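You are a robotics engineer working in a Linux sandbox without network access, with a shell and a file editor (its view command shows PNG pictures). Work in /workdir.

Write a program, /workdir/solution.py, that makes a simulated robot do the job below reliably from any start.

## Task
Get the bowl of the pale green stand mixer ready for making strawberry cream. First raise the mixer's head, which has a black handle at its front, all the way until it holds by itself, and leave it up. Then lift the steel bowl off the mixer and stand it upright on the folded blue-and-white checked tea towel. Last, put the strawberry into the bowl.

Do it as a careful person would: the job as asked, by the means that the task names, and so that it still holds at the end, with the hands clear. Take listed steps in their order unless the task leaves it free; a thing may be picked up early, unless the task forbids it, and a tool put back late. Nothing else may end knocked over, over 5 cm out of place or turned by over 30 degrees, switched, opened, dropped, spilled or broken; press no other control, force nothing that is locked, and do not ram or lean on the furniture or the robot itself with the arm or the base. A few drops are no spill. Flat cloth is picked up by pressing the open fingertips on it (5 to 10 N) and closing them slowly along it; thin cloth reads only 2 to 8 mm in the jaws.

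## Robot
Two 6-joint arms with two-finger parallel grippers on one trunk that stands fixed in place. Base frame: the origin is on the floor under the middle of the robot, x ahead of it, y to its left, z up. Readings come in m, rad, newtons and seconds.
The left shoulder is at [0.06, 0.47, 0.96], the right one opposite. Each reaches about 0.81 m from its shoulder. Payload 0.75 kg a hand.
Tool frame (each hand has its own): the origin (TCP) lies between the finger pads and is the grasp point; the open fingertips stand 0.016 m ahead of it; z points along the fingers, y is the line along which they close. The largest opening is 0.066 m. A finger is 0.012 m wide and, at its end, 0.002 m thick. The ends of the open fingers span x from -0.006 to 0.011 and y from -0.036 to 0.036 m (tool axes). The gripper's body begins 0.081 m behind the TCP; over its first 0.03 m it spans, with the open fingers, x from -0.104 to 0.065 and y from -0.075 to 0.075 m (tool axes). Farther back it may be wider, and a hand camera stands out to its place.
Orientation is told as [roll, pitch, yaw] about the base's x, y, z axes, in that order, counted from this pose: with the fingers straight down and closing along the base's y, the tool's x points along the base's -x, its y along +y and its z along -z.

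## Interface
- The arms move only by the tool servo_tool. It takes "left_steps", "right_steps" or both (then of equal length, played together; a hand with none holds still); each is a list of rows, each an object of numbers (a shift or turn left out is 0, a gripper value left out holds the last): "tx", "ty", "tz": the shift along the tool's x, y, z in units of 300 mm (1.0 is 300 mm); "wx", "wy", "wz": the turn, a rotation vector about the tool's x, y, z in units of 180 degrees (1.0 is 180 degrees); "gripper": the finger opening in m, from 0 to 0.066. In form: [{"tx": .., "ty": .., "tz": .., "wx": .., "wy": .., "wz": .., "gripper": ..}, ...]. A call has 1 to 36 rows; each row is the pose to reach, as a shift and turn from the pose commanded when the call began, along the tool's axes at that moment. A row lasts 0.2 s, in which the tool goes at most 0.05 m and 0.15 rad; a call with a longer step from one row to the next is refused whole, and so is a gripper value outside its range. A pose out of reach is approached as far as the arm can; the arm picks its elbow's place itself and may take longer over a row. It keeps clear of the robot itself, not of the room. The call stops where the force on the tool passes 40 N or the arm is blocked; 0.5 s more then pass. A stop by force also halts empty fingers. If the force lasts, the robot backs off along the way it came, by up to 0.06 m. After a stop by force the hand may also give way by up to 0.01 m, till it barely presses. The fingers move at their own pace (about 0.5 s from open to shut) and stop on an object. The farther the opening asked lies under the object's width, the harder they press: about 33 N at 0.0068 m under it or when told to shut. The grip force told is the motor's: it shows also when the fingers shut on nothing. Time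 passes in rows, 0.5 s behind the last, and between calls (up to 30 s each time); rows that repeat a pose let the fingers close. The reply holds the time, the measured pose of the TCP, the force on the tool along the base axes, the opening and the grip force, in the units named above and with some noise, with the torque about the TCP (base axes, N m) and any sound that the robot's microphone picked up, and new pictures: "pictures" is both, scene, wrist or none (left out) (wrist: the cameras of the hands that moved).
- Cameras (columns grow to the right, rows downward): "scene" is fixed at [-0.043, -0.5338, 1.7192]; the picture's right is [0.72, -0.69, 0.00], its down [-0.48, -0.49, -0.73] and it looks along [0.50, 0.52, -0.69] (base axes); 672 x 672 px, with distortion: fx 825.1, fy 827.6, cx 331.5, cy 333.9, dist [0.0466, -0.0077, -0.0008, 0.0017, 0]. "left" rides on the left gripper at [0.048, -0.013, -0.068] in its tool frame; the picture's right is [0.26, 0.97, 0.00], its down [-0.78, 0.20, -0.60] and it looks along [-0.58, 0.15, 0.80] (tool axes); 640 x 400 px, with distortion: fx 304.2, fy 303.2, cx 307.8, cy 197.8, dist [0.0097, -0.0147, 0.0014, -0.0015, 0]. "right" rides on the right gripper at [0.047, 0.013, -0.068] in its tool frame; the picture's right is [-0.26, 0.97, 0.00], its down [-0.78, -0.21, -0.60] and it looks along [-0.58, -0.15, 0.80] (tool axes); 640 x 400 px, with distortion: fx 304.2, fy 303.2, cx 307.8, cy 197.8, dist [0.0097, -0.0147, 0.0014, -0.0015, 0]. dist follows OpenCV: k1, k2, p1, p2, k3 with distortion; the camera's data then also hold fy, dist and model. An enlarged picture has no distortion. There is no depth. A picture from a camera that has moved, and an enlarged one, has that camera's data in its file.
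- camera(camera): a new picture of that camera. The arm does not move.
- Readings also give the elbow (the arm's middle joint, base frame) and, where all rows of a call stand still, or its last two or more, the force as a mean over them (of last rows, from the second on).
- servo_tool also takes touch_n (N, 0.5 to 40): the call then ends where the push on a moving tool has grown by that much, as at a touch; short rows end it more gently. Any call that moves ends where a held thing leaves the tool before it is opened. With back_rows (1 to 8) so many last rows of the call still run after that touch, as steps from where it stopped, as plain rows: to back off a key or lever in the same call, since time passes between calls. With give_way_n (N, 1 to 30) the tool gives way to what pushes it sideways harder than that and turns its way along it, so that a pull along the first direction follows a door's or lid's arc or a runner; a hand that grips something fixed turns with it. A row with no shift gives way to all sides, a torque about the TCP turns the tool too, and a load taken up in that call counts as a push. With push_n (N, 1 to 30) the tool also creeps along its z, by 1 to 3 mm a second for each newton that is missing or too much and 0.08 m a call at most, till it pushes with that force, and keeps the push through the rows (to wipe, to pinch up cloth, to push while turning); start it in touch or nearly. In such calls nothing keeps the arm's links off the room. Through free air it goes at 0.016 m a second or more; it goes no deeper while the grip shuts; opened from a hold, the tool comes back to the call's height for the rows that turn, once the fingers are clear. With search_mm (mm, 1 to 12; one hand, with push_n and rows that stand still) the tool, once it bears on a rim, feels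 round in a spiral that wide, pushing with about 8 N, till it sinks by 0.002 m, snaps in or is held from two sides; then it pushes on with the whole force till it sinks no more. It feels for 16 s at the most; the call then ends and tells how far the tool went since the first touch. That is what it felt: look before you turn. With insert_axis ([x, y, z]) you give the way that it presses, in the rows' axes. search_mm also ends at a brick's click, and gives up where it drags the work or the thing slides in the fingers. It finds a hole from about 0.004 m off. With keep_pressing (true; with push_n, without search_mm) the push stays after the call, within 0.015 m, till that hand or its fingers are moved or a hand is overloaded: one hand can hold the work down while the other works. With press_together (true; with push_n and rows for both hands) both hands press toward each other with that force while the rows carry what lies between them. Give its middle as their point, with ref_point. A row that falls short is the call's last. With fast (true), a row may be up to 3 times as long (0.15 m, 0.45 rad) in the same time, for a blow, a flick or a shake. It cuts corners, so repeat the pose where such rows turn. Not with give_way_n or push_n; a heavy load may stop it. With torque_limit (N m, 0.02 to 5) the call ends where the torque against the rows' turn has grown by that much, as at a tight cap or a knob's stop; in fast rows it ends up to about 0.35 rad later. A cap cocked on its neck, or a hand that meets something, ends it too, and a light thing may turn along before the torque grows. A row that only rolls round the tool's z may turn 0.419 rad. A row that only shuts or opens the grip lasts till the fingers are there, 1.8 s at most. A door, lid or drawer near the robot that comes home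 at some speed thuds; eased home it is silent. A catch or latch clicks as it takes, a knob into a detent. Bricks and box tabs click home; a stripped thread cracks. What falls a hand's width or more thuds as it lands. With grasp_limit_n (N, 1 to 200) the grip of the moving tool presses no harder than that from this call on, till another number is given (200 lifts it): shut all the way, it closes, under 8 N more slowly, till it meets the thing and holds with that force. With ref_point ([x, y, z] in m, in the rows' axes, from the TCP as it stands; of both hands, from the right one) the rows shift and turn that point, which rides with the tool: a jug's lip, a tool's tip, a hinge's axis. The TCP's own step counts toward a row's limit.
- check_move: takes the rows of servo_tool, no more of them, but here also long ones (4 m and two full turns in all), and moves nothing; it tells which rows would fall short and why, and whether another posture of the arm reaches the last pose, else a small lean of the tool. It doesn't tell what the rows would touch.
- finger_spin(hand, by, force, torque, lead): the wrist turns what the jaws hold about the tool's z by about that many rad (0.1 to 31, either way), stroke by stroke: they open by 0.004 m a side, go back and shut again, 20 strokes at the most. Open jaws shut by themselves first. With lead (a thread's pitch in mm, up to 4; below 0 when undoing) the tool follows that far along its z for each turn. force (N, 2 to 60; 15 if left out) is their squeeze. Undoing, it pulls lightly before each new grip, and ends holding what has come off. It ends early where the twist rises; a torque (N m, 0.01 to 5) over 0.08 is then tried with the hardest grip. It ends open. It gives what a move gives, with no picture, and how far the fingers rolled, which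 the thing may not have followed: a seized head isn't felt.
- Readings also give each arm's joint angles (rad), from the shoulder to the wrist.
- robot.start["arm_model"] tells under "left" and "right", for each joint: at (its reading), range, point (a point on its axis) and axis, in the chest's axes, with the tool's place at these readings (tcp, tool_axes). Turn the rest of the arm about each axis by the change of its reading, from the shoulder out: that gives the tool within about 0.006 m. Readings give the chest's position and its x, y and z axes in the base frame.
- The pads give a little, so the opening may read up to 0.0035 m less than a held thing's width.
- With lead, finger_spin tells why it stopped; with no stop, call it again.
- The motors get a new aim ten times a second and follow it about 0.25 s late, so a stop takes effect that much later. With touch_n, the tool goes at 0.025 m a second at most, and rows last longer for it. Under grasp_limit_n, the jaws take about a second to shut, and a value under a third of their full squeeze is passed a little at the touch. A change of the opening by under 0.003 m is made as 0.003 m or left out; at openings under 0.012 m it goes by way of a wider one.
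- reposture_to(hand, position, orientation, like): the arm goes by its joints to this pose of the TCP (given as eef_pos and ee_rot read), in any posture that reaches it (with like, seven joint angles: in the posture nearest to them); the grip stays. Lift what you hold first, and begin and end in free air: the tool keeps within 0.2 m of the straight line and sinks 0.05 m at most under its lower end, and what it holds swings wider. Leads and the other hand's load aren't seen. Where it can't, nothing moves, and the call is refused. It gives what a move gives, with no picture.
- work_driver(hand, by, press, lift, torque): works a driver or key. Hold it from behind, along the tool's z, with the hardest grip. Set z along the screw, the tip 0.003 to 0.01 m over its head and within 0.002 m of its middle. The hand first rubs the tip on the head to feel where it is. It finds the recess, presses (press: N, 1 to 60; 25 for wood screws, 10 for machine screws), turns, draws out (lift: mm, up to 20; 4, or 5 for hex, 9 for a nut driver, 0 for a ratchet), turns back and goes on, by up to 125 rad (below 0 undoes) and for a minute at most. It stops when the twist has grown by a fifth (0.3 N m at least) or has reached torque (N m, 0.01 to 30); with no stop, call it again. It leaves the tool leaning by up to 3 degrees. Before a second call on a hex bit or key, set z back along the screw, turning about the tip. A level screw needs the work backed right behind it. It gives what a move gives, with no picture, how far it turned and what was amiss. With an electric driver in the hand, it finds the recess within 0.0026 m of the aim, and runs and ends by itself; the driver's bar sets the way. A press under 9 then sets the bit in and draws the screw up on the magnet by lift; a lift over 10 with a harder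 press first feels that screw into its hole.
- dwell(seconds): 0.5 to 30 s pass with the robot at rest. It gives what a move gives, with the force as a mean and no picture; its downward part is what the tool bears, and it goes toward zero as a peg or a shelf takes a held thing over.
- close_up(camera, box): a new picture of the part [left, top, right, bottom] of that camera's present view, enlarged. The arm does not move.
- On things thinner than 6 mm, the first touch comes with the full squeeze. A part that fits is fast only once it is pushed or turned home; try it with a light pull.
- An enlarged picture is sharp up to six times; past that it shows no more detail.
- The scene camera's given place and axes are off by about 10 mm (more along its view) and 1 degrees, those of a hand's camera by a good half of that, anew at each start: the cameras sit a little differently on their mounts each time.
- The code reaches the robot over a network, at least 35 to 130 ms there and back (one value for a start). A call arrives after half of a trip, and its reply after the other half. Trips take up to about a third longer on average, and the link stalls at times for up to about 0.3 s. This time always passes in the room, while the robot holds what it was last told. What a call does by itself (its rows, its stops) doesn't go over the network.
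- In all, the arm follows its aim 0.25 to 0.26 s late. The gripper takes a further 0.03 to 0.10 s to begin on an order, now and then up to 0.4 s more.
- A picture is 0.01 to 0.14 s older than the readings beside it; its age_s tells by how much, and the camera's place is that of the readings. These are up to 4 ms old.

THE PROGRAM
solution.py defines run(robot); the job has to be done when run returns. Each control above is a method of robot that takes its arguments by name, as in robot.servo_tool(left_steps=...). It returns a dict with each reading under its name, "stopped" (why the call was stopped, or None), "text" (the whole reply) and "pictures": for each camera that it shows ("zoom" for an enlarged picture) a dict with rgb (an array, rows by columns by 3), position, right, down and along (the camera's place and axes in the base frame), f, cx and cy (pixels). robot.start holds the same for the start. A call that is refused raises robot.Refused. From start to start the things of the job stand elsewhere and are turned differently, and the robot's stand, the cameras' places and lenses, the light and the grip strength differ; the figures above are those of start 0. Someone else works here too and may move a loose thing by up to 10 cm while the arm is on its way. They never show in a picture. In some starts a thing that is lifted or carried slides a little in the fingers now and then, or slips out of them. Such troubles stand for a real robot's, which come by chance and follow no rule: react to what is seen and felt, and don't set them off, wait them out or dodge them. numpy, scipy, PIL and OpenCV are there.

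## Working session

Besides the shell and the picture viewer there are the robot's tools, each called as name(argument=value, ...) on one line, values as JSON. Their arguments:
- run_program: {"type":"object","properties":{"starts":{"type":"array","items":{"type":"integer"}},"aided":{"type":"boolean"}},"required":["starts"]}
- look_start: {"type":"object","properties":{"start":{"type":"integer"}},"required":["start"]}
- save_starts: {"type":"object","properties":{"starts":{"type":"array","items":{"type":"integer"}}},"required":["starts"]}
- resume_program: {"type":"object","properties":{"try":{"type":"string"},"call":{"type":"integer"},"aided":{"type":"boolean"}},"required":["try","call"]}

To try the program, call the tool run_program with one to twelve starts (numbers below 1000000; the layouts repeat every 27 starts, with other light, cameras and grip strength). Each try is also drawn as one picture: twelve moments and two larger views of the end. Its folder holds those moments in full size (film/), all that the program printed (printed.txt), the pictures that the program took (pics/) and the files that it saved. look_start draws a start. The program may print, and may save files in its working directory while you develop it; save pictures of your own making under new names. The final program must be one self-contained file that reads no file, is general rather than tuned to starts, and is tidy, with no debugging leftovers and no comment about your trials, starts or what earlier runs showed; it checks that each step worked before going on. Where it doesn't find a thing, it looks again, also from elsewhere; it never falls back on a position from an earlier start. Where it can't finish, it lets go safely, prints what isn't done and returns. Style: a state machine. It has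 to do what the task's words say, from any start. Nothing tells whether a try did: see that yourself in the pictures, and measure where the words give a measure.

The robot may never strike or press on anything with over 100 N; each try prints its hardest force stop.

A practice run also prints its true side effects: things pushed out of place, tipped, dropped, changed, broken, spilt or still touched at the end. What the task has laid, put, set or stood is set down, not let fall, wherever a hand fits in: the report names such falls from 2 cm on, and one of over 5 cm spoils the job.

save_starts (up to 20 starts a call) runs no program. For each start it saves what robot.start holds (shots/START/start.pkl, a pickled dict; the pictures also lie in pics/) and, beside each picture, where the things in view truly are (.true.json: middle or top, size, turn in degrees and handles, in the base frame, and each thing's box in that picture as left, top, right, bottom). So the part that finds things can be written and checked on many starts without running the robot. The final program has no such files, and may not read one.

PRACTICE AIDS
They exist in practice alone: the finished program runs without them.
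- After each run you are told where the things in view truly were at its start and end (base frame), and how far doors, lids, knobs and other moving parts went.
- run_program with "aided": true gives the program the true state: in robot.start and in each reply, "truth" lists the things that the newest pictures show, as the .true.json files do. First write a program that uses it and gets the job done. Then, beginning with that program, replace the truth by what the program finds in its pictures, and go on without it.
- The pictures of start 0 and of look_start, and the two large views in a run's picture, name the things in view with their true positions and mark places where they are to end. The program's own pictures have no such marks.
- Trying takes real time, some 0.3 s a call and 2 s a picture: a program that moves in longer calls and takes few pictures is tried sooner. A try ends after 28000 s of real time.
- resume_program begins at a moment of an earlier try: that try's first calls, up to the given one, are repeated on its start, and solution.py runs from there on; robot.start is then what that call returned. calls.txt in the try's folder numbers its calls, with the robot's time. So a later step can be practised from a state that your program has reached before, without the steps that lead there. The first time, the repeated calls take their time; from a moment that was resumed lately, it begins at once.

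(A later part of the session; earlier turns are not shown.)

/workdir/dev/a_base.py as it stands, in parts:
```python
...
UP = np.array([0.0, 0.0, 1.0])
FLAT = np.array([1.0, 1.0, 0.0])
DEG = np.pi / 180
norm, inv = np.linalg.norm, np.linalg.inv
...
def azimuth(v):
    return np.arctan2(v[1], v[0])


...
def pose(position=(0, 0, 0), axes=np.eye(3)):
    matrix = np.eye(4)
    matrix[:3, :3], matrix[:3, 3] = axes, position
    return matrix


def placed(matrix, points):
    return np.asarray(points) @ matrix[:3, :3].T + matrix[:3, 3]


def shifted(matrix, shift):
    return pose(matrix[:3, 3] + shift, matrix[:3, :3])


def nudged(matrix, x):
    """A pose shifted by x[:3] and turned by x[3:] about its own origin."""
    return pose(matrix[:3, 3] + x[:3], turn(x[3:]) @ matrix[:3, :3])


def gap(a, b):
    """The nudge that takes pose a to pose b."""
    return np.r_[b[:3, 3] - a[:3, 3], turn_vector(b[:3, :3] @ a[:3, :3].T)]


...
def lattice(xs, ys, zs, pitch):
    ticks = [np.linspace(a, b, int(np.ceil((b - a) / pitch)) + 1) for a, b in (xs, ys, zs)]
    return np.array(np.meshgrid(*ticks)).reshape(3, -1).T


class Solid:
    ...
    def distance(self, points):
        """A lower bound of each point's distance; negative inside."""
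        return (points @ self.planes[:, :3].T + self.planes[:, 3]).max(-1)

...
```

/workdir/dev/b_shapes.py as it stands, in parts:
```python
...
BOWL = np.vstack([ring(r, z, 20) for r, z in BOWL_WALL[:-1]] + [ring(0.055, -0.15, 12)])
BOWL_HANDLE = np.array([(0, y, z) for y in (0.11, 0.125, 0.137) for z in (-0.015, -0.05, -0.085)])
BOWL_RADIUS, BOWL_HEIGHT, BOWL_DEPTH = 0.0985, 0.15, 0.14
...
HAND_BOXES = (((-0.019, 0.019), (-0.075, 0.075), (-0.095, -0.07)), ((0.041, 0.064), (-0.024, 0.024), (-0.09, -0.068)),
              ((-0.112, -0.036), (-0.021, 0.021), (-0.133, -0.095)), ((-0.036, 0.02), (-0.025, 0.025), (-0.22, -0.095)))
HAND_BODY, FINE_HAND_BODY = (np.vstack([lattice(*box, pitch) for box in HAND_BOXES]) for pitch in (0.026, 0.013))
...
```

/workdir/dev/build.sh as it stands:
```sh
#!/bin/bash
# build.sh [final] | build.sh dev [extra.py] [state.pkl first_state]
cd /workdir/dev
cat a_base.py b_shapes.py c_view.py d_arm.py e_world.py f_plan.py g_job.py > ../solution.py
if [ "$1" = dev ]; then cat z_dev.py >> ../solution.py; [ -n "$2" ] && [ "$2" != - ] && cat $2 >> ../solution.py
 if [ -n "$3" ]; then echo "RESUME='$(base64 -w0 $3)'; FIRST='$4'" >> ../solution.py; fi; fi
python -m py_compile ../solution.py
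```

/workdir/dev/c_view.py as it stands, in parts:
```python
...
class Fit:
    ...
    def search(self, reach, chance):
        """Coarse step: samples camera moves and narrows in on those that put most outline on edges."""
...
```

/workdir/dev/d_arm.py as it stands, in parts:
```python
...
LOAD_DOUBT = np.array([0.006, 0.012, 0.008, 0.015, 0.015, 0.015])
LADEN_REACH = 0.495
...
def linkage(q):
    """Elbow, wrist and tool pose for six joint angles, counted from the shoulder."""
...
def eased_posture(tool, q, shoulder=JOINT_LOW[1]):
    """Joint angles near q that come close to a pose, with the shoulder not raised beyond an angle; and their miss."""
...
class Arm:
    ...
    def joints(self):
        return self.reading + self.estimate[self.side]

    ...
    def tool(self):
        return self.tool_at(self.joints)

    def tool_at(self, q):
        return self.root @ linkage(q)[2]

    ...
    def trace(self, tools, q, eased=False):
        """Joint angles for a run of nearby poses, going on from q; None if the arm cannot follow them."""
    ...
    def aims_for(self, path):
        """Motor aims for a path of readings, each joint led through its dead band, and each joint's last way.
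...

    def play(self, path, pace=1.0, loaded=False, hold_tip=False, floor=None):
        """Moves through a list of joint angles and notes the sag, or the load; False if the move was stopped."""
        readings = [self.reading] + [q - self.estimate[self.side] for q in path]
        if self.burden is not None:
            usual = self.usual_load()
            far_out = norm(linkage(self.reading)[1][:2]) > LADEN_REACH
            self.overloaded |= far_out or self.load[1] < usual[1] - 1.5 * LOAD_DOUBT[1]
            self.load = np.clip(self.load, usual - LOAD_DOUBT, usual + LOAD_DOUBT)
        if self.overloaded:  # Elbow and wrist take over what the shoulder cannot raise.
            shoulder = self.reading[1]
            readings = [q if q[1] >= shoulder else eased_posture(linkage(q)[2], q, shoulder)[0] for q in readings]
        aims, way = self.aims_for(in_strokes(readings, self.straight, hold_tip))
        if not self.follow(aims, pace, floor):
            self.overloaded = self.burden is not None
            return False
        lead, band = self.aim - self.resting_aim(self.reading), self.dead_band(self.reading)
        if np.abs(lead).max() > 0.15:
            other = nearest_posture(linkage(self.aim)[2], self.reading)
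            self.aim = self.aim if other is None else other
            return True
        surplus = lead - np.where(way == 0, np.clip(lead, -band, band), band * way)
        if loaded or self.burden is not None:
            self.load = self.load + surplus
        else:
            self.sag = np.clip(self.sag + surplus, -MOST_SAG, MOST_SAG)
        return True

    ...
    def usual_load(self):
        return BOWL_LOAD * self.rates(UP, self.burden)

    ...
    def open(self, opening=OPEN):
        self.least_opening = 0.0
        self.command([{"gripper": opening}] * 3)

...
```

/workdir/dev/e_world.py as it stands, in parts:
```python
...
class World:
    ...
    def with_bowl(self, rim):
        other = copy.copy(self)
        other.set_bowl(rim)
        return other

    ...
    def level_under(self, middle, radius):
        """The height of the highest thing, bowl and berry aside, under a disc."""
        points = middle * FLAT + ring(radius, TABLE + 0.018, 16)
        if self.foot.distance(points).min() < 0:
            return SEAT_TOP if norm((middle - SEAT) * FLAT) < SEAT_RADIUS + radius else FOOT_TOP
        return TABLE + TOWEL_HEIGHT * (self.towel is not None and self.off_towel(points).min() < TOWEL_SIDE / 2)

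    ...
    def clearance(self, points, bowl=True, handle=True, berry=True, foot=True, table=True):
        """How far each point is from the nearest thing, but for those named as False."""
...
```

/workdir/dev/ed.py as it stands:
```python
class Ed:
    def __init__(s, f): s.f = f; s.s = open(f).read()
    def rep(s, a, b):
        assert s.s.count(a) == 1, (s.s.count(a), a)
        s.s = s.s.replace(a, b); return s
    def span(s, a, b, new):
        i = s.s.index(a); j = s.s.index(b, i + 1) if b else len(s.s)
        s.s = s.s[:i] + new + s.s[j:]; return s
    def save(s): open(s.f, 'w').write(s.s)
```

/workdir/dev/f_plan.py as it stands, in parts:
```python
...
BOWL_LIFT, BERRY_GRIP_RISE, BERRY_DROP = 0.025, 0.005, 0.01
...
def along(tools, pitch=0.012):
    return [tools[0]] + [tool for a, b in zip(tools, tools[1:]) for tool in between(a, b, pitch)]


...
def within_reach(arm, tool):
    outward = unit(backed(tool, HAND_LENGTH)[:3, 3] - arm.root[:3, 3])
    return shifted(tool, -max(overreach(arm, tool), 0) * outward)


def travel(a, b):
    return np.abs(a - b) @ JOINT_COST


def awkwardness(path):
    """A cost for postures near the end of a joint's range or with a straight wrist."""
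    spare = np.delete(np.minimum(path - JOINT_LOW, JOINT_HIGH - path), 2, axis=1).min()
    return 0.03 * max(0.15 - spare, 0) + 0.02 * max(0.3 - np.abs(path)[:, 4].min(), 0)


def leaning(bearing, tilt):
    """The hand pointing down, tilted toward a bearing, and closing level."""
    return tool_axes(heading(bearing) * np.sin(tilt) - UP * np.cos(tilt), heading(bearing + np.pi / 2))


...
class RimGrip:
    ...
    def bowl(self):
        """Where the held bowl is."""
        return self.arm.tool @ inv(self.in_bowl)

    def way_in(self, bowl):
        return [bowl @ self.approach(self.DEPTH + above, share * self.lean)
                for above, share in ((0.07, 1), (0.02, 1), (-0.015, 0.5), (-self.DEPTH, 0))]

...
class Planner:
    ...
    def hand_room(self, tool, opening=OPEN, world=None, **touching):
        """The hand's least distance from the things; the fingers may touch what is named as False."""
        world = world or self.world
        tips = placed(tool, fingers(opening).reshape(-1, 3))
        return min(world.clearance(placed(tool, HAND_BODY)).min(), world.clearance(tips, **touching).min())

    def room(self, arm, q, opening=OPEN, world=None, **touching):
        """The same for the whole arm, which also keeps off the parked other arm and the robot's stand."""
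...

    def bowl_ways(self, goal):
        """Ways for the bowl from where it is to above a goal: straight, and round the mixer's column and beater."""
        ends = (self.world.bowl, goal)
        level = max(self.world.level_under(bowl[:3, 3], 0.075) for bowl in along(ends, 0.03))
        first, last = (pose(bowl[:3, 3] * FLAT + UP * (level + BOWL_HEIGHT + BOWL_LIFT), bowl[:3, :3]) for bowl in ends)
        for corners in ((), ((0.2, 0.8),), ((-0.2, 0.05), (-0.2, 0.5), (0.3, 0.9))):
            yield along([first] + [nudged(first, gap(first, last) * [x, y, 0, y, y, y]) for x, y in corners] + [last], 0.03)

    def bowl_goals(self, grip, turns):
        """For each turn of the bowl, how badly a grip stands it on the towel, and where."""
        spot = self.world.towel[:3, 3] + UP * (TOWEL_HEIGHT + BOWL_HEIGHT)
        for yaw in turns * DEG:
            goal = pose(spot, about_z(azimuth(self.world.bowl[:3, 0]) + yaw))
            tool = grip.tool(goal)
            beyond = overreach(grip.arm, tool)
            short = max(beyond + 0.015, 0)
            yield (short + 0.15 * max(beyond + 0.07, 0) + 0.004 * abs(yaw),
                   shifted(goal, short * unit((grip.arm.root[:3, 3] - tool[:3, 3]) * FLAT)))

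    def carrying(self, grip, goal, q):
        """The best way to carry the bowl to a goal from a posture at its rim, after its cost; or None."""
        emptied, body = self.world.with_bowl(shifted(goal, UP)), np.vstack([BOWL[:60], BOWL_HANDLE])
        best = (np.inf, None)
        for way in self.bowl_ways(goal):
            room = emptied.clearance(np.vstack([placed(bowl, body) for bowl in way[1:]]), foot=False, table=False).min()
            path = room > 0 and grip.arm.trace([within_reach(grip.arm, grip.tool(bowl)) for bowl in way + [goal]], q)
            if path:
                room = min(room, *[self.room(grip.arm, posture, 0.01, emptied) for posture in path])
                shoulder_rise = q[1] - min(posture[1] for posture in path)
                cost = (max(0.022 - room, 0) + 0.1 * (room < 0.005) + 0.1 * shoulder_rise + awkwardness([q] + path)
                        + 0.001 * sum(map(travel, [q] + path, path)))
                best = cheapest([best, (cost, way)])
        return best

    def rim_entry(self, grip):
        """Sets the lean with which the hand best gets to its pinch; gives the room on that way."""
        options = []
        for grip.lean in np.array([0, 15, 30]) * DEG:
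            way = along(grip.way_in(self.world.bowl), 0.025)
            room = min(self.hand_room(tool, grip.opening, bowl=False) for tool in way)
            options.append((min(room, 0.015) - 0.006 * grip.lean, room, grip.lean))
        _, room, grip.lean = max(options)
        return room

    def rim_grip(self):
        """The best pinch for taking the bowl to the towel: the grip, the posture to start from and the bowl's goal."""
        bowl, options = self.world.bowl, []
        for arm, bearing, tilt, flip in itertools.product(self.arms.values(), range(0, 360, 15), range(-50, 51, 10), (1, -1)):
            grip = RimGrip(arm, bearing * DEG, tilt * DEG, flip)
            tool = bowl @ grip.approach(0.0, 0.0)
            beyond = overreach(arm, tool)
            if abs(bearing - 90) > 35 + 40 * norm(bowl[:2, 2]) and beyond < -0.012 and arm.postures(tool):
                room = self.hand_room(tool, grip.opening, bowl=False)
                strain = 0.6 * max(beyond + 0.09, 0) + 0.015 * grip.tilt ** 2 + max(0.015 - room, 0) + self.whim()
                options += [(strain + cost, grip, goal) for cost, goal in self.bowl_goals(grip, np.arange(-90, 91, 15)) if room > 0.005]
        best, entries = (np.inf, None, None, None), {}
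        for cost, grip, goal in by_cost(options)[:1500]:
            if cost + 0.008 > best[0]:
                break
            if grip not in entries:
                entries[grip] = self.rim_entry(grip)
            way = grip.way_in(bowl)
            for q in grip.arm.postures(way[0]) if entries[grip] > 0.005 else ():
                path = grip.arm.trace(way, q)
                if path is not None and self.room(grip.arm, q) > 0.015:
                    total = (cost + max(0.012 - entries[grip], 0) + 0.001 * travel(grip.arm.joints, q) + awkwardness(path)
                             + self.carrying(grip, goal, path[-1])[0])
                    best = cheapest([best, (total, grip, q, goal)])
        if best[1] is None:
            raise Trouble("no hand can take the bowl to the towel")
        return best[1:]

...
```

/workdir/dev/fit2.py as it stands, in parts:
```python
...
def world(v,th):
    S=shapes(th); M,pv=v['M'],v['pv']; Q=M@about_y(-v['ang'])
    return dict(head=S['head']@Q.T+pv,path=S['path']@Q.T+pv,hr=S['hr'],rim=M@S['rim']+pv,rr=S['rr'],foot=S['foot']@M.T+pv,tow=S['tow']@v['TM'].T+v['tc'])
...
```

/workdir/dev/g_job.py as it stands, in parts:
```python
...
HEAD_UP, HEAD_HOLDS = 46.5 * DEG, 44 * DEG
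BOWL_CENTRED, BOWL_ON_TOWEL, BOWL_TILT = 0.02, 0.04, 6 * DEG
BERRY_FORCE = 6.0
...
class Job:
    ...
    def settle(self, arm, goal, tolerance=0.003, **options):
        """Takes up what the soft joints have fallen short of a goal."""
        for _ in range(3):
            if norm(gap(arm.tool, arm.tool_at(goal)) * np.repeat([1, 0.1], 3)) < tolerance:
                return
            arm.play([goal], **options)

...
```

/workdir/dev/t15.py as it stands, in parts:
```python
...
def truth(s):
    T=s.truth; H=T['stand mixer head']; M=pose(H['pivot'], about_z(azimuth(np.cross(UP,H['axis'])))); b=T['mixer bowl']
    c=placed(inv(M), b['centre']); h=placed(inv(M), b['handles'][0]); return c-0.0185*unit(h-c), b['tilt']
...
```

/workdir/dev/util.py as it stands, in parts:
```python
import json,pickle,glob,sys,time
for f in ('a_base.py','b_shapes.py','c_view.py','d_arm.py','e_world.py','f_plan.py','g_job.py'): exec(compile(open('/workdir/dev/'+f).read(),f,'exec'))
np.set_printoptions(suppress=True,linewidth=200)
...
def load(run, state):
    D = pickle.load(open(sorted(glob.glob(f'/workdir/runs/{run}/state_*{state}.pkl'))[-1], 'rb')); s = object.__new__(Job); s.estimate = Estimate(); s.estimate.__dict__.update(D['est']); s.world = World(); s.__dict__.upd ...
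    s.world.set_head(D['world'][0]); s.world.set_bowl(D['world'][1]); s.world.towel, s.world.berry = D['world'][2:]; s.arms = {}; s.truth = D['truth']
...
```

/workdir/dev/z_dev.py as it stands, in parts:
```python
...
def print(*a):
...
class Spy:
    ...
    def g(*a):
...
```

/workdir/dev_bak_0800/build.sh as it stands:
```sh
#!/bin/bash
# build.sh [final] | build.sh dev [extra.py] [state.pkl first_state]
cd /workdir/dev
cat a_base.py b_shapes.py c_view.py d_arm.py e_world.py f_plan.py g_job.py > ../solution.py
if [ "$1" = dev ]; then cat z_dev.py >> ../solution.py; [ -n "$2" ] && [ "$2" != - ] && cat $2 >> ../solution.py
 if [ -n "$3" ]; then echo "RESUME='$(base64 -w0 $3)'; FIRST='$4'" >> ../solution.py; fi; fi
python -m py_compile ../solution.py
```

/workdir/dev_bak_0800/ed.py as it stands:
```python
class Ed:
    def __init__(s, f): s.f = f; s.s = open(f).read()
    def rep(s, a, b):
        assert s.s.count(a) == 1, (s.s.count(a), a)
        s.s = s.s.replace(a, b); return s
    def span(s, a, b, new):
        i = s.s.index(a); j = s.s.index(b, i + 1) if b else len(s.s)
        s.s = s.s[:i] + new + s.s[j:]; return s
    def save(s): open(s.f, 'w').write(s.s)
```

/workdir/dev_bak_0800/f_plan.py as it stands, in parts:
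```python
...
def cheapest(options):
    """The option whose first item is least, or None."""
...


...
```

```bash
cd /workdir/dev; cat > t24.py <<'EOF'
from util import *
import re
j=load('052_start68','050_carry_bowl'); g=j.hold; arm=g.arm; w=j.world
print('grip',np.degrees([g.bearing,g.tilt,g.lean]),g.flip)
F=np.vstack([lattice(*b,0.004) for b in HAND_BOXES])
def rep(tool,tag):
    d=w.beater.distance(placed(tool,F)); k=d.argmin()
    print(tag,(tool[:3,3]*1e3).round(),'coarse',round(1e3*w.beater.distance(placed(tool,HAND_BODY)).min(),1),'fine',round(1e3*d.min(),1),'at hand',(F[k]*1e3).round(),'head frame',(placed(inv(w.head_pose),placed(tool,F[k]))*1e3).round())
cost,way=j.planner.carrying(g,j.goal,arm.joints); print(cost)
rep(arm.tool,'now')
for b in way[:5]: rep(g.tool(b),'plan')
for l in open('/workdir/runs/052_start68/log.txt').readlines()[1:9]:
    m=re.search(r' q \[(.*)\]',l)
    if m: rep(arm.tool_at(np.array(m[1].split(),float)),'exec')
print(j.truth['stand mixer beater'])
EOF
python t24.py
```

```text
grip [300.  50.   0.] -1
0.03095074133264347
now [237. -95. -65.] coarse 16.8 fine 16.8 at hand [ 19.  75. -95.] head frame [ 186.   -9. -187.]
plan [238. -92. -38.] coarse 5.3 fine -3.7 at hand [ 19.  75. -81.] head frame [ 205.  -21. -166.]
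plan [ 237. -119.  -38.] coarse 14.4 fine 14.4 at hand [ 19.  75. -95.] head frame [ 217.  -45. -167.]
plan [ 237. -147.  -38.] coarse 35.3 fine 35.3 at hand [ 19.  75. -95.] head frame [ 215.  -71. -165.]
plan [ 237. -174.  -38.] coarse 56.1 fine 56.1 at hand [ 19.  75. -95.] head frame [ 213.  -98. -163.]
plan [ 237. -201.  -38.] coarse 76.4 fine 76.4 at hand [-19.  75. -95.] head frame [ 200. -104. -191.]
exec [227. -88. -36.] coarse -5.0 fine -5.0 at hand [ 19.  75. -95.] head frame [ 205.   -9. -154.]
exec [228. -88. -41.] coarse -2.3 fine -4.1 at hand [ 19.  63. -95.] head frame [ 204.  -19. -165.]
exec [227. -88. -36.] coarse -4.8 fine -4.9 at hand [ 15.  71. -95.] head frame [ 205.  -11. -159.]
exec [227. -86. -36.] coarse -4.4 fine -5.0 at hand [ 11.  67. -95.] head frame [ 205.  -11. -164.]
exec [ 224. -172.  -39.] coarse 40.4 fine 40.4 at hand [-19.  75. -95.] head frame [ 184.  -71. -175.]
exec [ 221. -171.  -36.] coarse 38.2 fine 38.2 at hand [ 19.  75. -95.] head frame [ 195.  -89. -143.]
exec [ 223. -170.  -39.] coarse 39.2 fine 39.2 at hand [ 19.  75. -95.] head frame [ 194.  -89. -144.]
{'name': 'stand mixer beater', 'centre': [0.647, -0.116, 1.073], 'moves': 'turns', 'axis': [0.54, 0.54, 0.65], 'pivot': [0.678, -0.086, 1.11], 'now': 0.0, 'shut_open': [0.0, 180.0]}
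```

```bash
cd /workdir/dev; cat t22.py; head -20 t20.py
```

```text
from util import *
mm=lambda v:(np.asarray(v)*1e3).round().astype(int)
L=dict(A='042_start54',B='048_start82',C='048_start83',D='048_start84',E='048_start87',F='048_start69')
B=dict(A=[(446,-189),(234,-163),(480,-100)],B=[(411,-166),(427,-233),(497,-143)],C=[(273,-214),(390,-206),(315,-187),(450,-150)],D=[(234,-163),(342,-85),(354,-120),(240,-188),(443,-212),(253,-221),(510,-180)],E=[(259,-208),(370,-136)],F=[(224,-214),(266,-168),(356,-119),(429,-153),(498,-99),(388,-231)])
for k in sys.argv[1]:
    s=load(L[k],'grasp_berry' if k!='A' else 'grasp_bowl'); P=s.planner; w=s.world; w.set_head(HEAD_TRAVEL)
    for a in s.arms.values(): a.reading=a.rest.copy()
    if k=='A': w.set_bowl(pose([0.09,-0.22,-0.066],about_z(0.3)))
    if k=='D': w.set_bowl(pose([0.09,-0.22,-0.066],about_z(0.3)))
    for b in B[k]:
        w.berry=np.array([b[0],b[1],-215])/1e3; line=f'{k} {b}'
        for n in range(2):
            t=time.time()
            try: g,q=P.berry_grip()
            except Trouble as x: line+=' NONE'; break
            line+=f' | {g.arm.side[0]} tilt {np.arccos(-g.axes[2,2])/DEG:.0f} slant {g.axes[2,1]:.2f} room {P.hand_room(g.tool(w.berry),berry=False,table=False)*1e3:.0f} to {mm(g.goal[:3,3])} {time.time()-t:.1f}s'
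            if w.in_bowl(g.goal[:3,3]): break
            w.berry=g.goal[:3,3]*FLAT+UP*-0.215
        print(line)
from util import *
mm=lambda v:(np.asarray(v)*1e3).round().astype(int)
L=dict(A='042_start54',B='048_start82',C='048_start83',D='048_start84',E='048_start87',F='048_start69')
for k in sys.argv[1]:
    s=load(L[k],'grasp_berry' if k!='A' else 'grasp_bowl'); P=s.planner; w=s.world; w.set_head(HEAD_TRAVEL)
    for a in s.arms.values(): a.reading=a.rest.copy()
    if k=='A': w.set_bowl(pose([0.09,-0.22,-0.066],about_z(0.3)))
    drops={a.side:len(list(P.berry_drops(a))) for a in s.arms.values()}
    print(k,mm(w.bowl[:3,3]),drops,'  x from 190 by 25')
    for y in np.arange(-0.29,0.06,0.035):
        row=''
        for x in np.arange(0.19,0.53,0.025):
            w.berry=np.array([x,y,-0.215])
            if w.level_under(w.berry,0.02)>TABLE+0.02 or w.clearance(w.berry[None],berry=False,table=False)[0]<0.018: row+='  #'; continue
            p={a.side:next(P.berry_picks(a,w.berry),None) is not None for a in s.arms.values()}
            row+='  '+('o' if any(p[n] and drops[n] for n in p) else 'r' if any(p.values()) else 'X')
        print(f'{y*1e3:5.0f}',row)
```

```bash
cd /workdir/dev; cat > t25.py <<'EOF'
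from util import *
import util
mm=lambda v:(np.asarray(v)*1e3).round().astype(int)
F=np.vstack([lattice(*b,0.005) for b in HAND_BOXES])
runs=sys.argv[1:] or ['042_start54','048_start82','048_start83','048_start84','048_start87','048_start69','048_start68','048_start74','048_start70','048_start72','048_start73']
for r in runs:
    f=sorted(glob.glob(f'/workdir/runs/{r}/state_*_grasp_bowl.pkl'))[0].split('state_')[1][:-4]
    s=load(r,f); P=s.planner; w=s.world
    t=time.time()
    try: g,q,goal=P.rim_grip()
    except Trouble as x: print(r,'NONE'); continue
    t=time.time()-t
    way=g.way_in(w.bowl); path=g.arm.trace(way,q); cost,cw=P.carrying(g,goal,path[-1])
    fine=lambda tools:min(min(x.distance(placed(T,F)).min() for x in (w.beater,w.hub,w.head)) for T in tools)*1e3
    cp=g.arm.trace([within_reach(g.arm,g.tool(b)) for b in cw+[goal]],path[-1])
    print(r,g.arm.side[0],np.degrees([g.bearing,g.tilt,g.lean]).round(),g.flip,'goal',mm(goal[:2,3]),round(azimuth(goal[:3,0])/DEG),f'entry {fine(along(way)):.0f} carry {fine(along([g.tool(b) for b in cw],0.005)):.0f} cost {cost:.3f} wrist r {norm(linkage(path[-1])[1][:2]):.3f} q1 {path[-1][1]:.2f} min {min(p[1] for p in cp):.2f} n {len(cw)} {t:.1f}s')
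EOF
python t25.py; python - <<'EOF'
from ed import Ed
Ed('f_plan.py').rep('''        return min(world.clearance(placed(tool, HAND_BODY)).min(), world.clearance(tips, **touching).min())
''','''        return min(world.clearance(placed(tool, HAND_BODY)).min(), world.clearance(tips, **touching).min(),
                   world.beater.distance(placed(tool, FINE_HAND_BODY)).min())
''').save()
EOF
echo; python t25.py
```

```text
042_start54 r [300.  50.   0.] -1 goal [ 118 -215] 15 entry 18 carry -2 cost 0.027 wrist r 0.505 q1 0.65 min 0.59 n 10 2.3s
048_start82 l [285. -40.  15.] 1 goal [  84 -221] -90 entry 37 carry 28 cost 0.024 wrist r 0.489 q1 0.57 min 0.37 n 15 16.4s
048_start83 r [255.  50.   0.] -1 goal [  84 -221] 30 entry 20 carry 12 cost 0.019 wrist r 0.477 q1 0.57 min 0.49 n 11 12.0s
048_start84 r [300.  50.   0.] -1 goal [  82 -219] 15 entry 15 carry -3 cost 0.026 wrist r 0.451 q1 0.48 min 0.42 n 11 4.3s
048_start87 r [300.  50.   0.] -1 goal [  84 -220] 15 entry 17 carry -2 cost 0.027 wrist r 0.457 q1 0.50 min 0.42 n 11 5.6s
048_start69 r [ 30. -50.   0.] 1 goal [ 105 -219] 15 entry 13 carry -1 cost 0.030 wrist r 0.509 q1 0.67 min 0.58 n 11 2.1s
048_start68 r [300.  50.   0.] -1 goal [ 107 -216] 15 entry 16 carry -4 cost 0.030 wrist r 0.510 q1 0.68 min 0.59 n 11 2.0s
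048_start74 r [285.  50.   0.] -1 goal [ 107 -215] 30 entry 14 carry 2 cost 0.030 wrist r 0.514 q1 0.68 min 0.59 n 10 2.4s
048_start70 r [300.  50.   0.] -1 goal [  91 -220] 15 entry 19 carry -0 cost 0.026 wrist r 0.448 q1 0.48 min 0.42 n 11 5.7s
048_start72 r [300.  50.   0.] -1 goal [  89 -217] 15 entry 16 carry -4 cost 0.028 wrist r 0.466 q1 0.54 min 0.46 n 11 4.5s
048_start73 r [300.  50.   0.] -1 goal [  90 -219] 15 entry 17 carry -3 cost 0.027 wrist r 0.452 q1 0.49 min 0.43 n 11 5.0s

042_start54 r [  0. -50.   0.] 1 goal [ 118 -222] 45 entry 19 carry 4 cost 0.042 wrist r 0.553 q1 0.84 min 0.64 n 10 7.1s
048_start82 l [285. -40.  15.] 1 goal [  84 -221] -90 entry 37 carry 28 cost 0.024 wrist r 0.489 q1 0.57 min 0.37 n 15 17.1s
048_start83 r [255.  50.   0.] -1 goal [  84 -221] 30 entry 20 carry 12 cost 0.019 wrist r 0.477 q1 0.57 min 0.49 n 11 11.2s
048_start84 r [270.  50.  15.] -1 goal [ 116 -210] 15 entry 13 carry 6 cost 0.024 wrist r 0.487 q1 0.59 min 0.56 n 10 7.8s
048_start87 r [255.  50.   0.] -1 goal [  99 -217] 30 entry 20 carry 11 cost 0.022 wrist r 0.519 q1 0.70 min 0.61 n 11 9.0s
048_start69 r [255.  50.   0.] -1 goal [ 149 -208] 30 entry 20 carry 12 cost 0.018 wrist r 0.572 q1 0.93 min 0.90 n 9 7.8s
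048_start68 r [255.  50.   0.] -1 goal [ 149 -208] 30 entry 20 carry 11 cost 0.016 wrist r 0.573 q1 0.94 min 0.90 n 9 7.4s
048_start74 r [255.  50.   0.] -1 goal [ 150 -207] 30 entry 20 carry 11 cost 0.016 wrist r 0.571 q1 0.92 min 0.89 n 9 6.3s
048_start70 r [  0. -50.   0.] 1 goal [  91 -220] 30 entry 20 carry 4 cost 0.031 wrist r 0.498 q1 0.63 min 0.53 n 11 7.3s
048_start72 r [255.  50.   0.] -1 goal [ 103 -215] 30 entry 18 carry 9 cost 0.026 wrist r 0.527 q1 0.73 min 0.63 n 11 7.3s
048_start73 r [270.  50.  15.] -1 goal [ 119 -211] 15 entry 14 carry 6 cost 0.024 wrist r 0.488 q1 0.60 min 0.57 n 10 7.9s
```

```bash
cd /workdir/runs; ls 052_start68/pics | head -30; python - <<'EOF'
import cv2,glob
fs=sorted(glob.glob('/workdir/runs/052_start68/pics/*scene.png'))
im=cv2.imread(fs[-1]); print(fs[-1])
f2=sorted(glob.glob('/workdir/runs/052_start68/pics/*left.png'))
a=cv2.imread(f2[0]); 
import numpy as np
g=lambda x:(255*(x/255.)**.6).astype(np.uint8)
cv2.imwrite('/tmp/a.png',np.hstack([cv2.resize(g(im),(640,640)),cv2.copyMakeBorder(g(a),0,240,0,0,0)]))
EOF
```

```text
090_scene.json
090_scene.png
117_scene.json
117_scene.png
118_scene.json
118_scene.png
127_left.json
127_left.png
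129_left.json
129_left.png
132_left.json
132_left.png
139_scene.json
139_scene.png
153_scene.json
153_scene.png
154_scene.json
154_scene.png
/workdir/runs/052_start68/pics/154_scene.png
```

View /tmp/a.png

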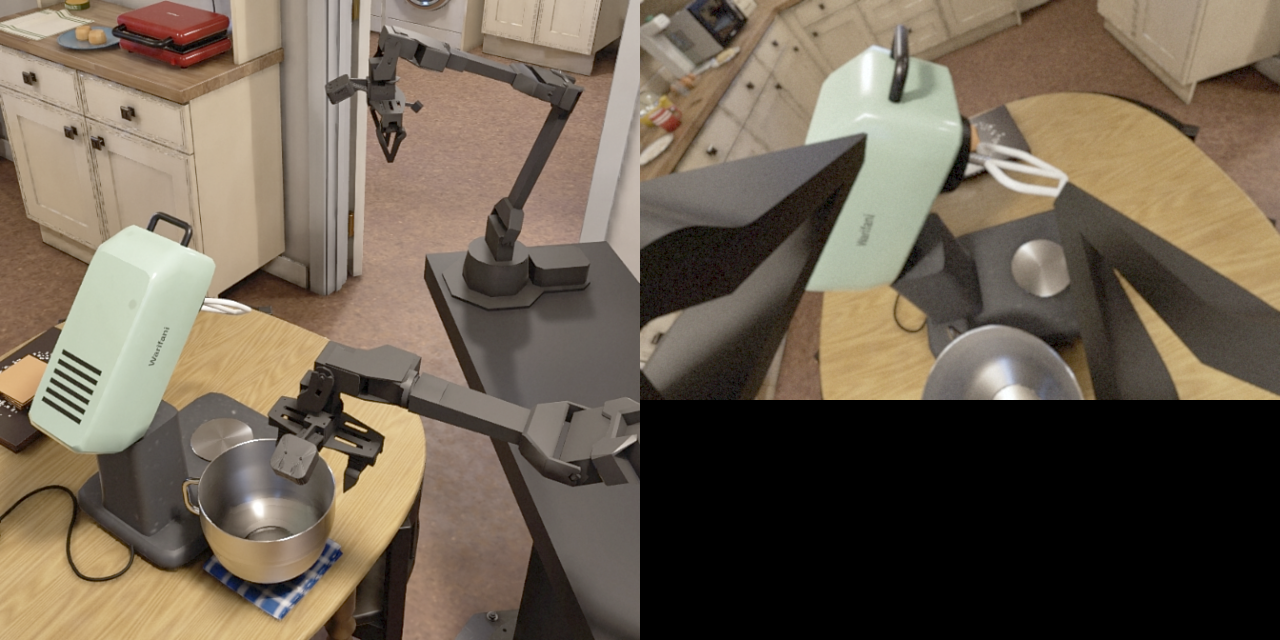

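```bash
cd /workdir/dev; python - <<'EOF'
from ed import Ed
Ed('f_plan.py').span('    def bowl_ways(self, goal):','    def bowl_goals(','''    def bowl_ways(self, goal):
        """Ways for the bowl to above a goal: direct or round column and beater, lifted straight or slanting."""
        ends = (self.world.bowl, goal)
        level = max(self.world.level_under(bowl[:3, 3], 0.075) for bowl in along(ends, 0.03))
        first, last = (pose(bowl[:3, 3] * FLAT + UP * (level + BOWL_HEIGHT + BOWL_LIFT), bowl[:3, :3]) for bowl in ends)
        for corners in ((), ((0.2, 0.8),), ((-0.2, 0.05), (-0.2, 0.5), (0.3, 0.9))):
            turns = [nudged(first, gap(first, last) * [x, y, 0, y, y, y]) for x, y in corners]
            way = along([first, *turns, last], 0.03)
            yield 0.0, way
            if len(way) > 5:
                yield 0.003, way[1:]

''').rep('for way in self.bowl_ways(goal):','for cost, way in self.bowl_ways(goal):'
).rep('''                room = min(room, *[self.room(grip.arm, posture, 0.01, emptied) for posture in path])
''','''                room = min(room, *[self.room(grip.arm, posture, 0.01, emptied) for posture in [(q + path[0]) / 2] + path])
''').rep('''                cost = (max(0.022 - room, 0) + 0.1 * (room < 0.005) + 0.1 * shoulder_rise + awkwardness([q] + path)
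                        + 0.001''','''                cost += (max(0.022 - room, 0) + 0.1 * (room < 0.005) + 0.1 * shoulder_rise + awkwardness([q] + path)
                         + 0.001''').save()
EOF
sed -i 's/fine(along(\[g.tool(b) for b in cw\],0.005))/fine(along([way[-1]]+[g.tool(b) for b in cw],0.005))/' t25.py; python t25.py
```

```text
042_start54 r [300.  50.   0.] -1 goal [ 118 -215] 15 entry 18 carry 7 cost 0.027 wrist r 0.505 q1 0.65 min 0.59 n 9 4.3s
048_start82 l [285. -40.  15.] 1 goal [  84 -221] -90 entry 37 carry 28 cost 0.024 wrist r 0.489 q1 0.57 min 0.37 n 15 31.4s
048_start83 r [  0. -40.   0.] 1 goal [  84 -221] 15 entry 13 carry 13 cost 0.023 wrist r 0.455 q1 0.47 min 0.38 n 10 18.0s
048_start84 r [ 15. -50.   0.] 1 goal [  82 -219] 15 entry 14 carry 10 cost 0.026 wrist r 0.469 q1 0.53 min 0.46 n 10 8.0s
048_start87 r [ 15. -50.   0.] 1 goal [  84 -220] 15 entry 17 carry 12 cost 0.023 wrist r 0.468 q1 0.54 min 0.45 n 10 10.2s
048_start69 r [300.  50.   0.] -1 goal [ 106 -216] 15 entry 18 carry 6 cost 0.029 wrist r 0.508 q1 0.66 min 0.58 n 10 3.7s
048_start68 r [285.  50.   0.] -1 goal [ 107 -216] 30 entry 14 carry 11 cost 0.025 wrist r 0.516 q1 0.70 min 0.61 n 10 3.8s
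048_start74 r [285.  50.   0.] -1 goal [ 107 -215] 30 entry 14 carry 10 cost 0.024 wrist r 0.514 q1 0.68 min 0.59 n 9 4.3s
048_start70 r [  0. -50.   0.] 1 goal [  91 -220] 30 entry 20 carry 19 cost 0.019 wrist r 0.498 q1 0.63 min 0.53 n 10 10.4s
048_start72 r [285.  50.   0.] -1 goal [  89 -217] 15 entry 14 carry 9 cost 0.026 wrist r 0.471 q1 0.55 min 0.49 n 10 8.1s
048_start73 r [  0. -50.   0.] 1 goal [  90 -219] 30 entry 19 carry 17 cost 0.021 wrist r 0.500 q1 0.64 min 0.53 n 10 9.4s
```

```bash
cd /workdir/dev; python - <<'EOF'
from ed import Ed
Ed('f_plan.py').span('    def carrying(self, grip, goal, q):','    def rim_entry(','''    def carrying(self, grip, goal, q, limit=np.inf):
        """The cheapest way to carry the bowl to a goal from a posture at its rim, after its cost; or None."""
        arm, best = grip.arm, (limit, None)
        emptied, body = self.world.with_bowl(shifted(goal, UP)), np.vstack([BOWL[:60], BOWL_HANDLE])
        for cost, way in self.bowl_ways(goal):
            path = arm.trace([within_reach(arm, grip.tool(bowl)) for bowl in way + [goal]], q)
            if not path:
                continue
            shoulder_rise = q[1] - min(posture[1] for posture in path)
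            cost += 0.1 * shoulder_rise + awkwardness([q] + path) + 0.001 * sum(map(travel, [q] + path, path))
            swept = np.vstack([placed(bowl, body) for bowl in way[1:]])
            room = emptied.clearance(swept, foot=False, table=False).min() if cost < best[0] else 0
            if room > 0 and cost + tightness(room) < best[0]:
                room = min(room, *[self.room(arm, posture, 0.01, emptied) for posture in [(q + path[0]) / 2] + path])
                best = cheapest([best, (cost + tightness(room), way)])
        return best

''').rep('''                    total = (cost + max(0.012 - entries[grip], 0) + 0.001 * travel(grip.arm.joints, q) + awkwardness(path)
                             + self.carrying(grip, goal, path[-1])[0])
                    best = cheapest([best, (total, grip, q, goal)])
''','''                    total = cost + max(0.012 - entries[grip], 0) + 0.001 * travel(grip.arm.joints, q) + awkwardness(path)
                    rest, onward = self.carrying(grip, goal, path[-1], best[0] - total)
                    if onward:
                        best = (total + rest, grip, q, goal)
''').rep('''def leaning(bearing, tilt):''','''def tightness(room):
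    """A cost for carrying the bowl with little room."""
    return max(0.022 - room, 0) + 0.1 * (room < 0.005)


def leaning(bearing, tilt):''').save()
Ed('g_job.py').rep('BOWL_CENTRED, BOWL_ON_TOWEL, BOWL_TILT = 0.02, 0.04','BOWL_CENTRED, BOWL_ON_TOWEL, BOWL_TILT = 0.025, 0.04').save()
EOF
python t25.py
```

```text
042_start54 r [300.  50.   0.] -1 goal [ 118 -215] 15 entry 18 carry 7 cost 0.027 wrist r 0.505 q1 0.65 min 0.59 n 9 2.2s
048_start82 l [285. -40.  15.] 1 goal [  84 -221] -90 entry 37 carry 28 cost 0.024 wrist r 0.489 q1 0.57 min 0.37 n 15 8.5s
048_start83 r [  0. -40.   0.] 1 goal [  84 -221] 15 entry 13 carry 13 cost 0.023 wrist r 0.455 q1 0.47 min 0.38 n 10 7.5s
048_start84 r [ 15. -50.   0.] 1 goal [  82 -219] 15 entry 14 carry 10 cost 0.026 wrist r 0.469 q1 0.53 min 0.46 n 10 5.2s
048_start87 r [ 15. -50.   0.] 1 goal [  84 -220] 15 entry 17 carry 12 cost 0.023 wrist r 0.468 q1 0.54 min 0.45 n 10 5.9s
048_start69 r [300.  50.   0.] -1 goal [ 106 -216] 15 entry 18 carry 6 cost 0.029 wrist r 0.508 q1 0.66 min 0.58 n 10 1.8s
048_start68 r [285.  50.   0.] -1 goal [ 107 -216] 30 entry 14 carry 11 cost 0.025 wrist r 0.516 q1 0.70 min 0.61 n 10 2.0s
048_start74 r [285.  50.   0.] -1 goal [ 107 -215] 30 entry 14 carry 10 cost 0.024 wrist r 0.514 q1 0.68 min 0.59 n 9 2.0s
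048_start70 r [  0. -50.   0.] 1 goal [  91 -220] 30 entry 20 carry 19 cost 0.019 wrist r 0.498 q1 0.63 min 0.53 n 10 7.4s
048_start72 r [285.  50.   0.] -1 goal [  89 -217] 15 entry 14 carry 9 cost 0.026 wrist r 0.471 q1 0.55 min 0.49 n 10 4.9s
048_start73 r [  0. -50.   0.] 1 goal [  90 -219] 30 entry 19 carry 17 cost 0.021 wrist r 0.500 q1 0.64 min 0.53 n 10 6.3s
```

```bash
cd /workdir/dev; python - <<'EOF'
from ed import Ed
Ed('d_arm.py').span('    def play(self, path','        aims, way = self.aims_for(','''    def bearable(self, q):
        """Joint angles like q in which elbow and wrist take over what an overloaded shoulder cannot raise."""
        shoulder = self.joints[1]
        return eased_posture(linkage(q)[2], q, shoulder)[0] if self.overloaded and q[1] < shoulder else q

    def play(self, path, pace=1.0, loaded=False, hold_tip=False, floor=None):
        """Moves through a list of joint angles and notes the sag, or the load; False if the move was stopped."""
        if self.burden is not None:
            usual = self.usual_load()
            far_out = norm(linkage(self.reading)[1][:2]) > LADEN_REACH
            self.overloaded |= far_out or self.load[1] < usual[1] - 1.5 * LOAD_DOUBT[1]
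            self.load = np.clip(self.load, usual - LOAD_DOUBT, usual + LOAD_DOUBT)
        readings = [self.reading] + [self.bearable(q) - self.estimate[self.side] for q in path]
''').save()
Ed('g_job.py').rep('''        for _ in range(3):
            if norm(gap(arm.tool, arm.tool_at(goal))''','''        goal = arm.bearable(goal)
        for _ in range(3):
            if norm(gap(arm.tool, arm.tool_at(goal))''').save()
EOF
./build.sh dev
```

```text
(no output)
```

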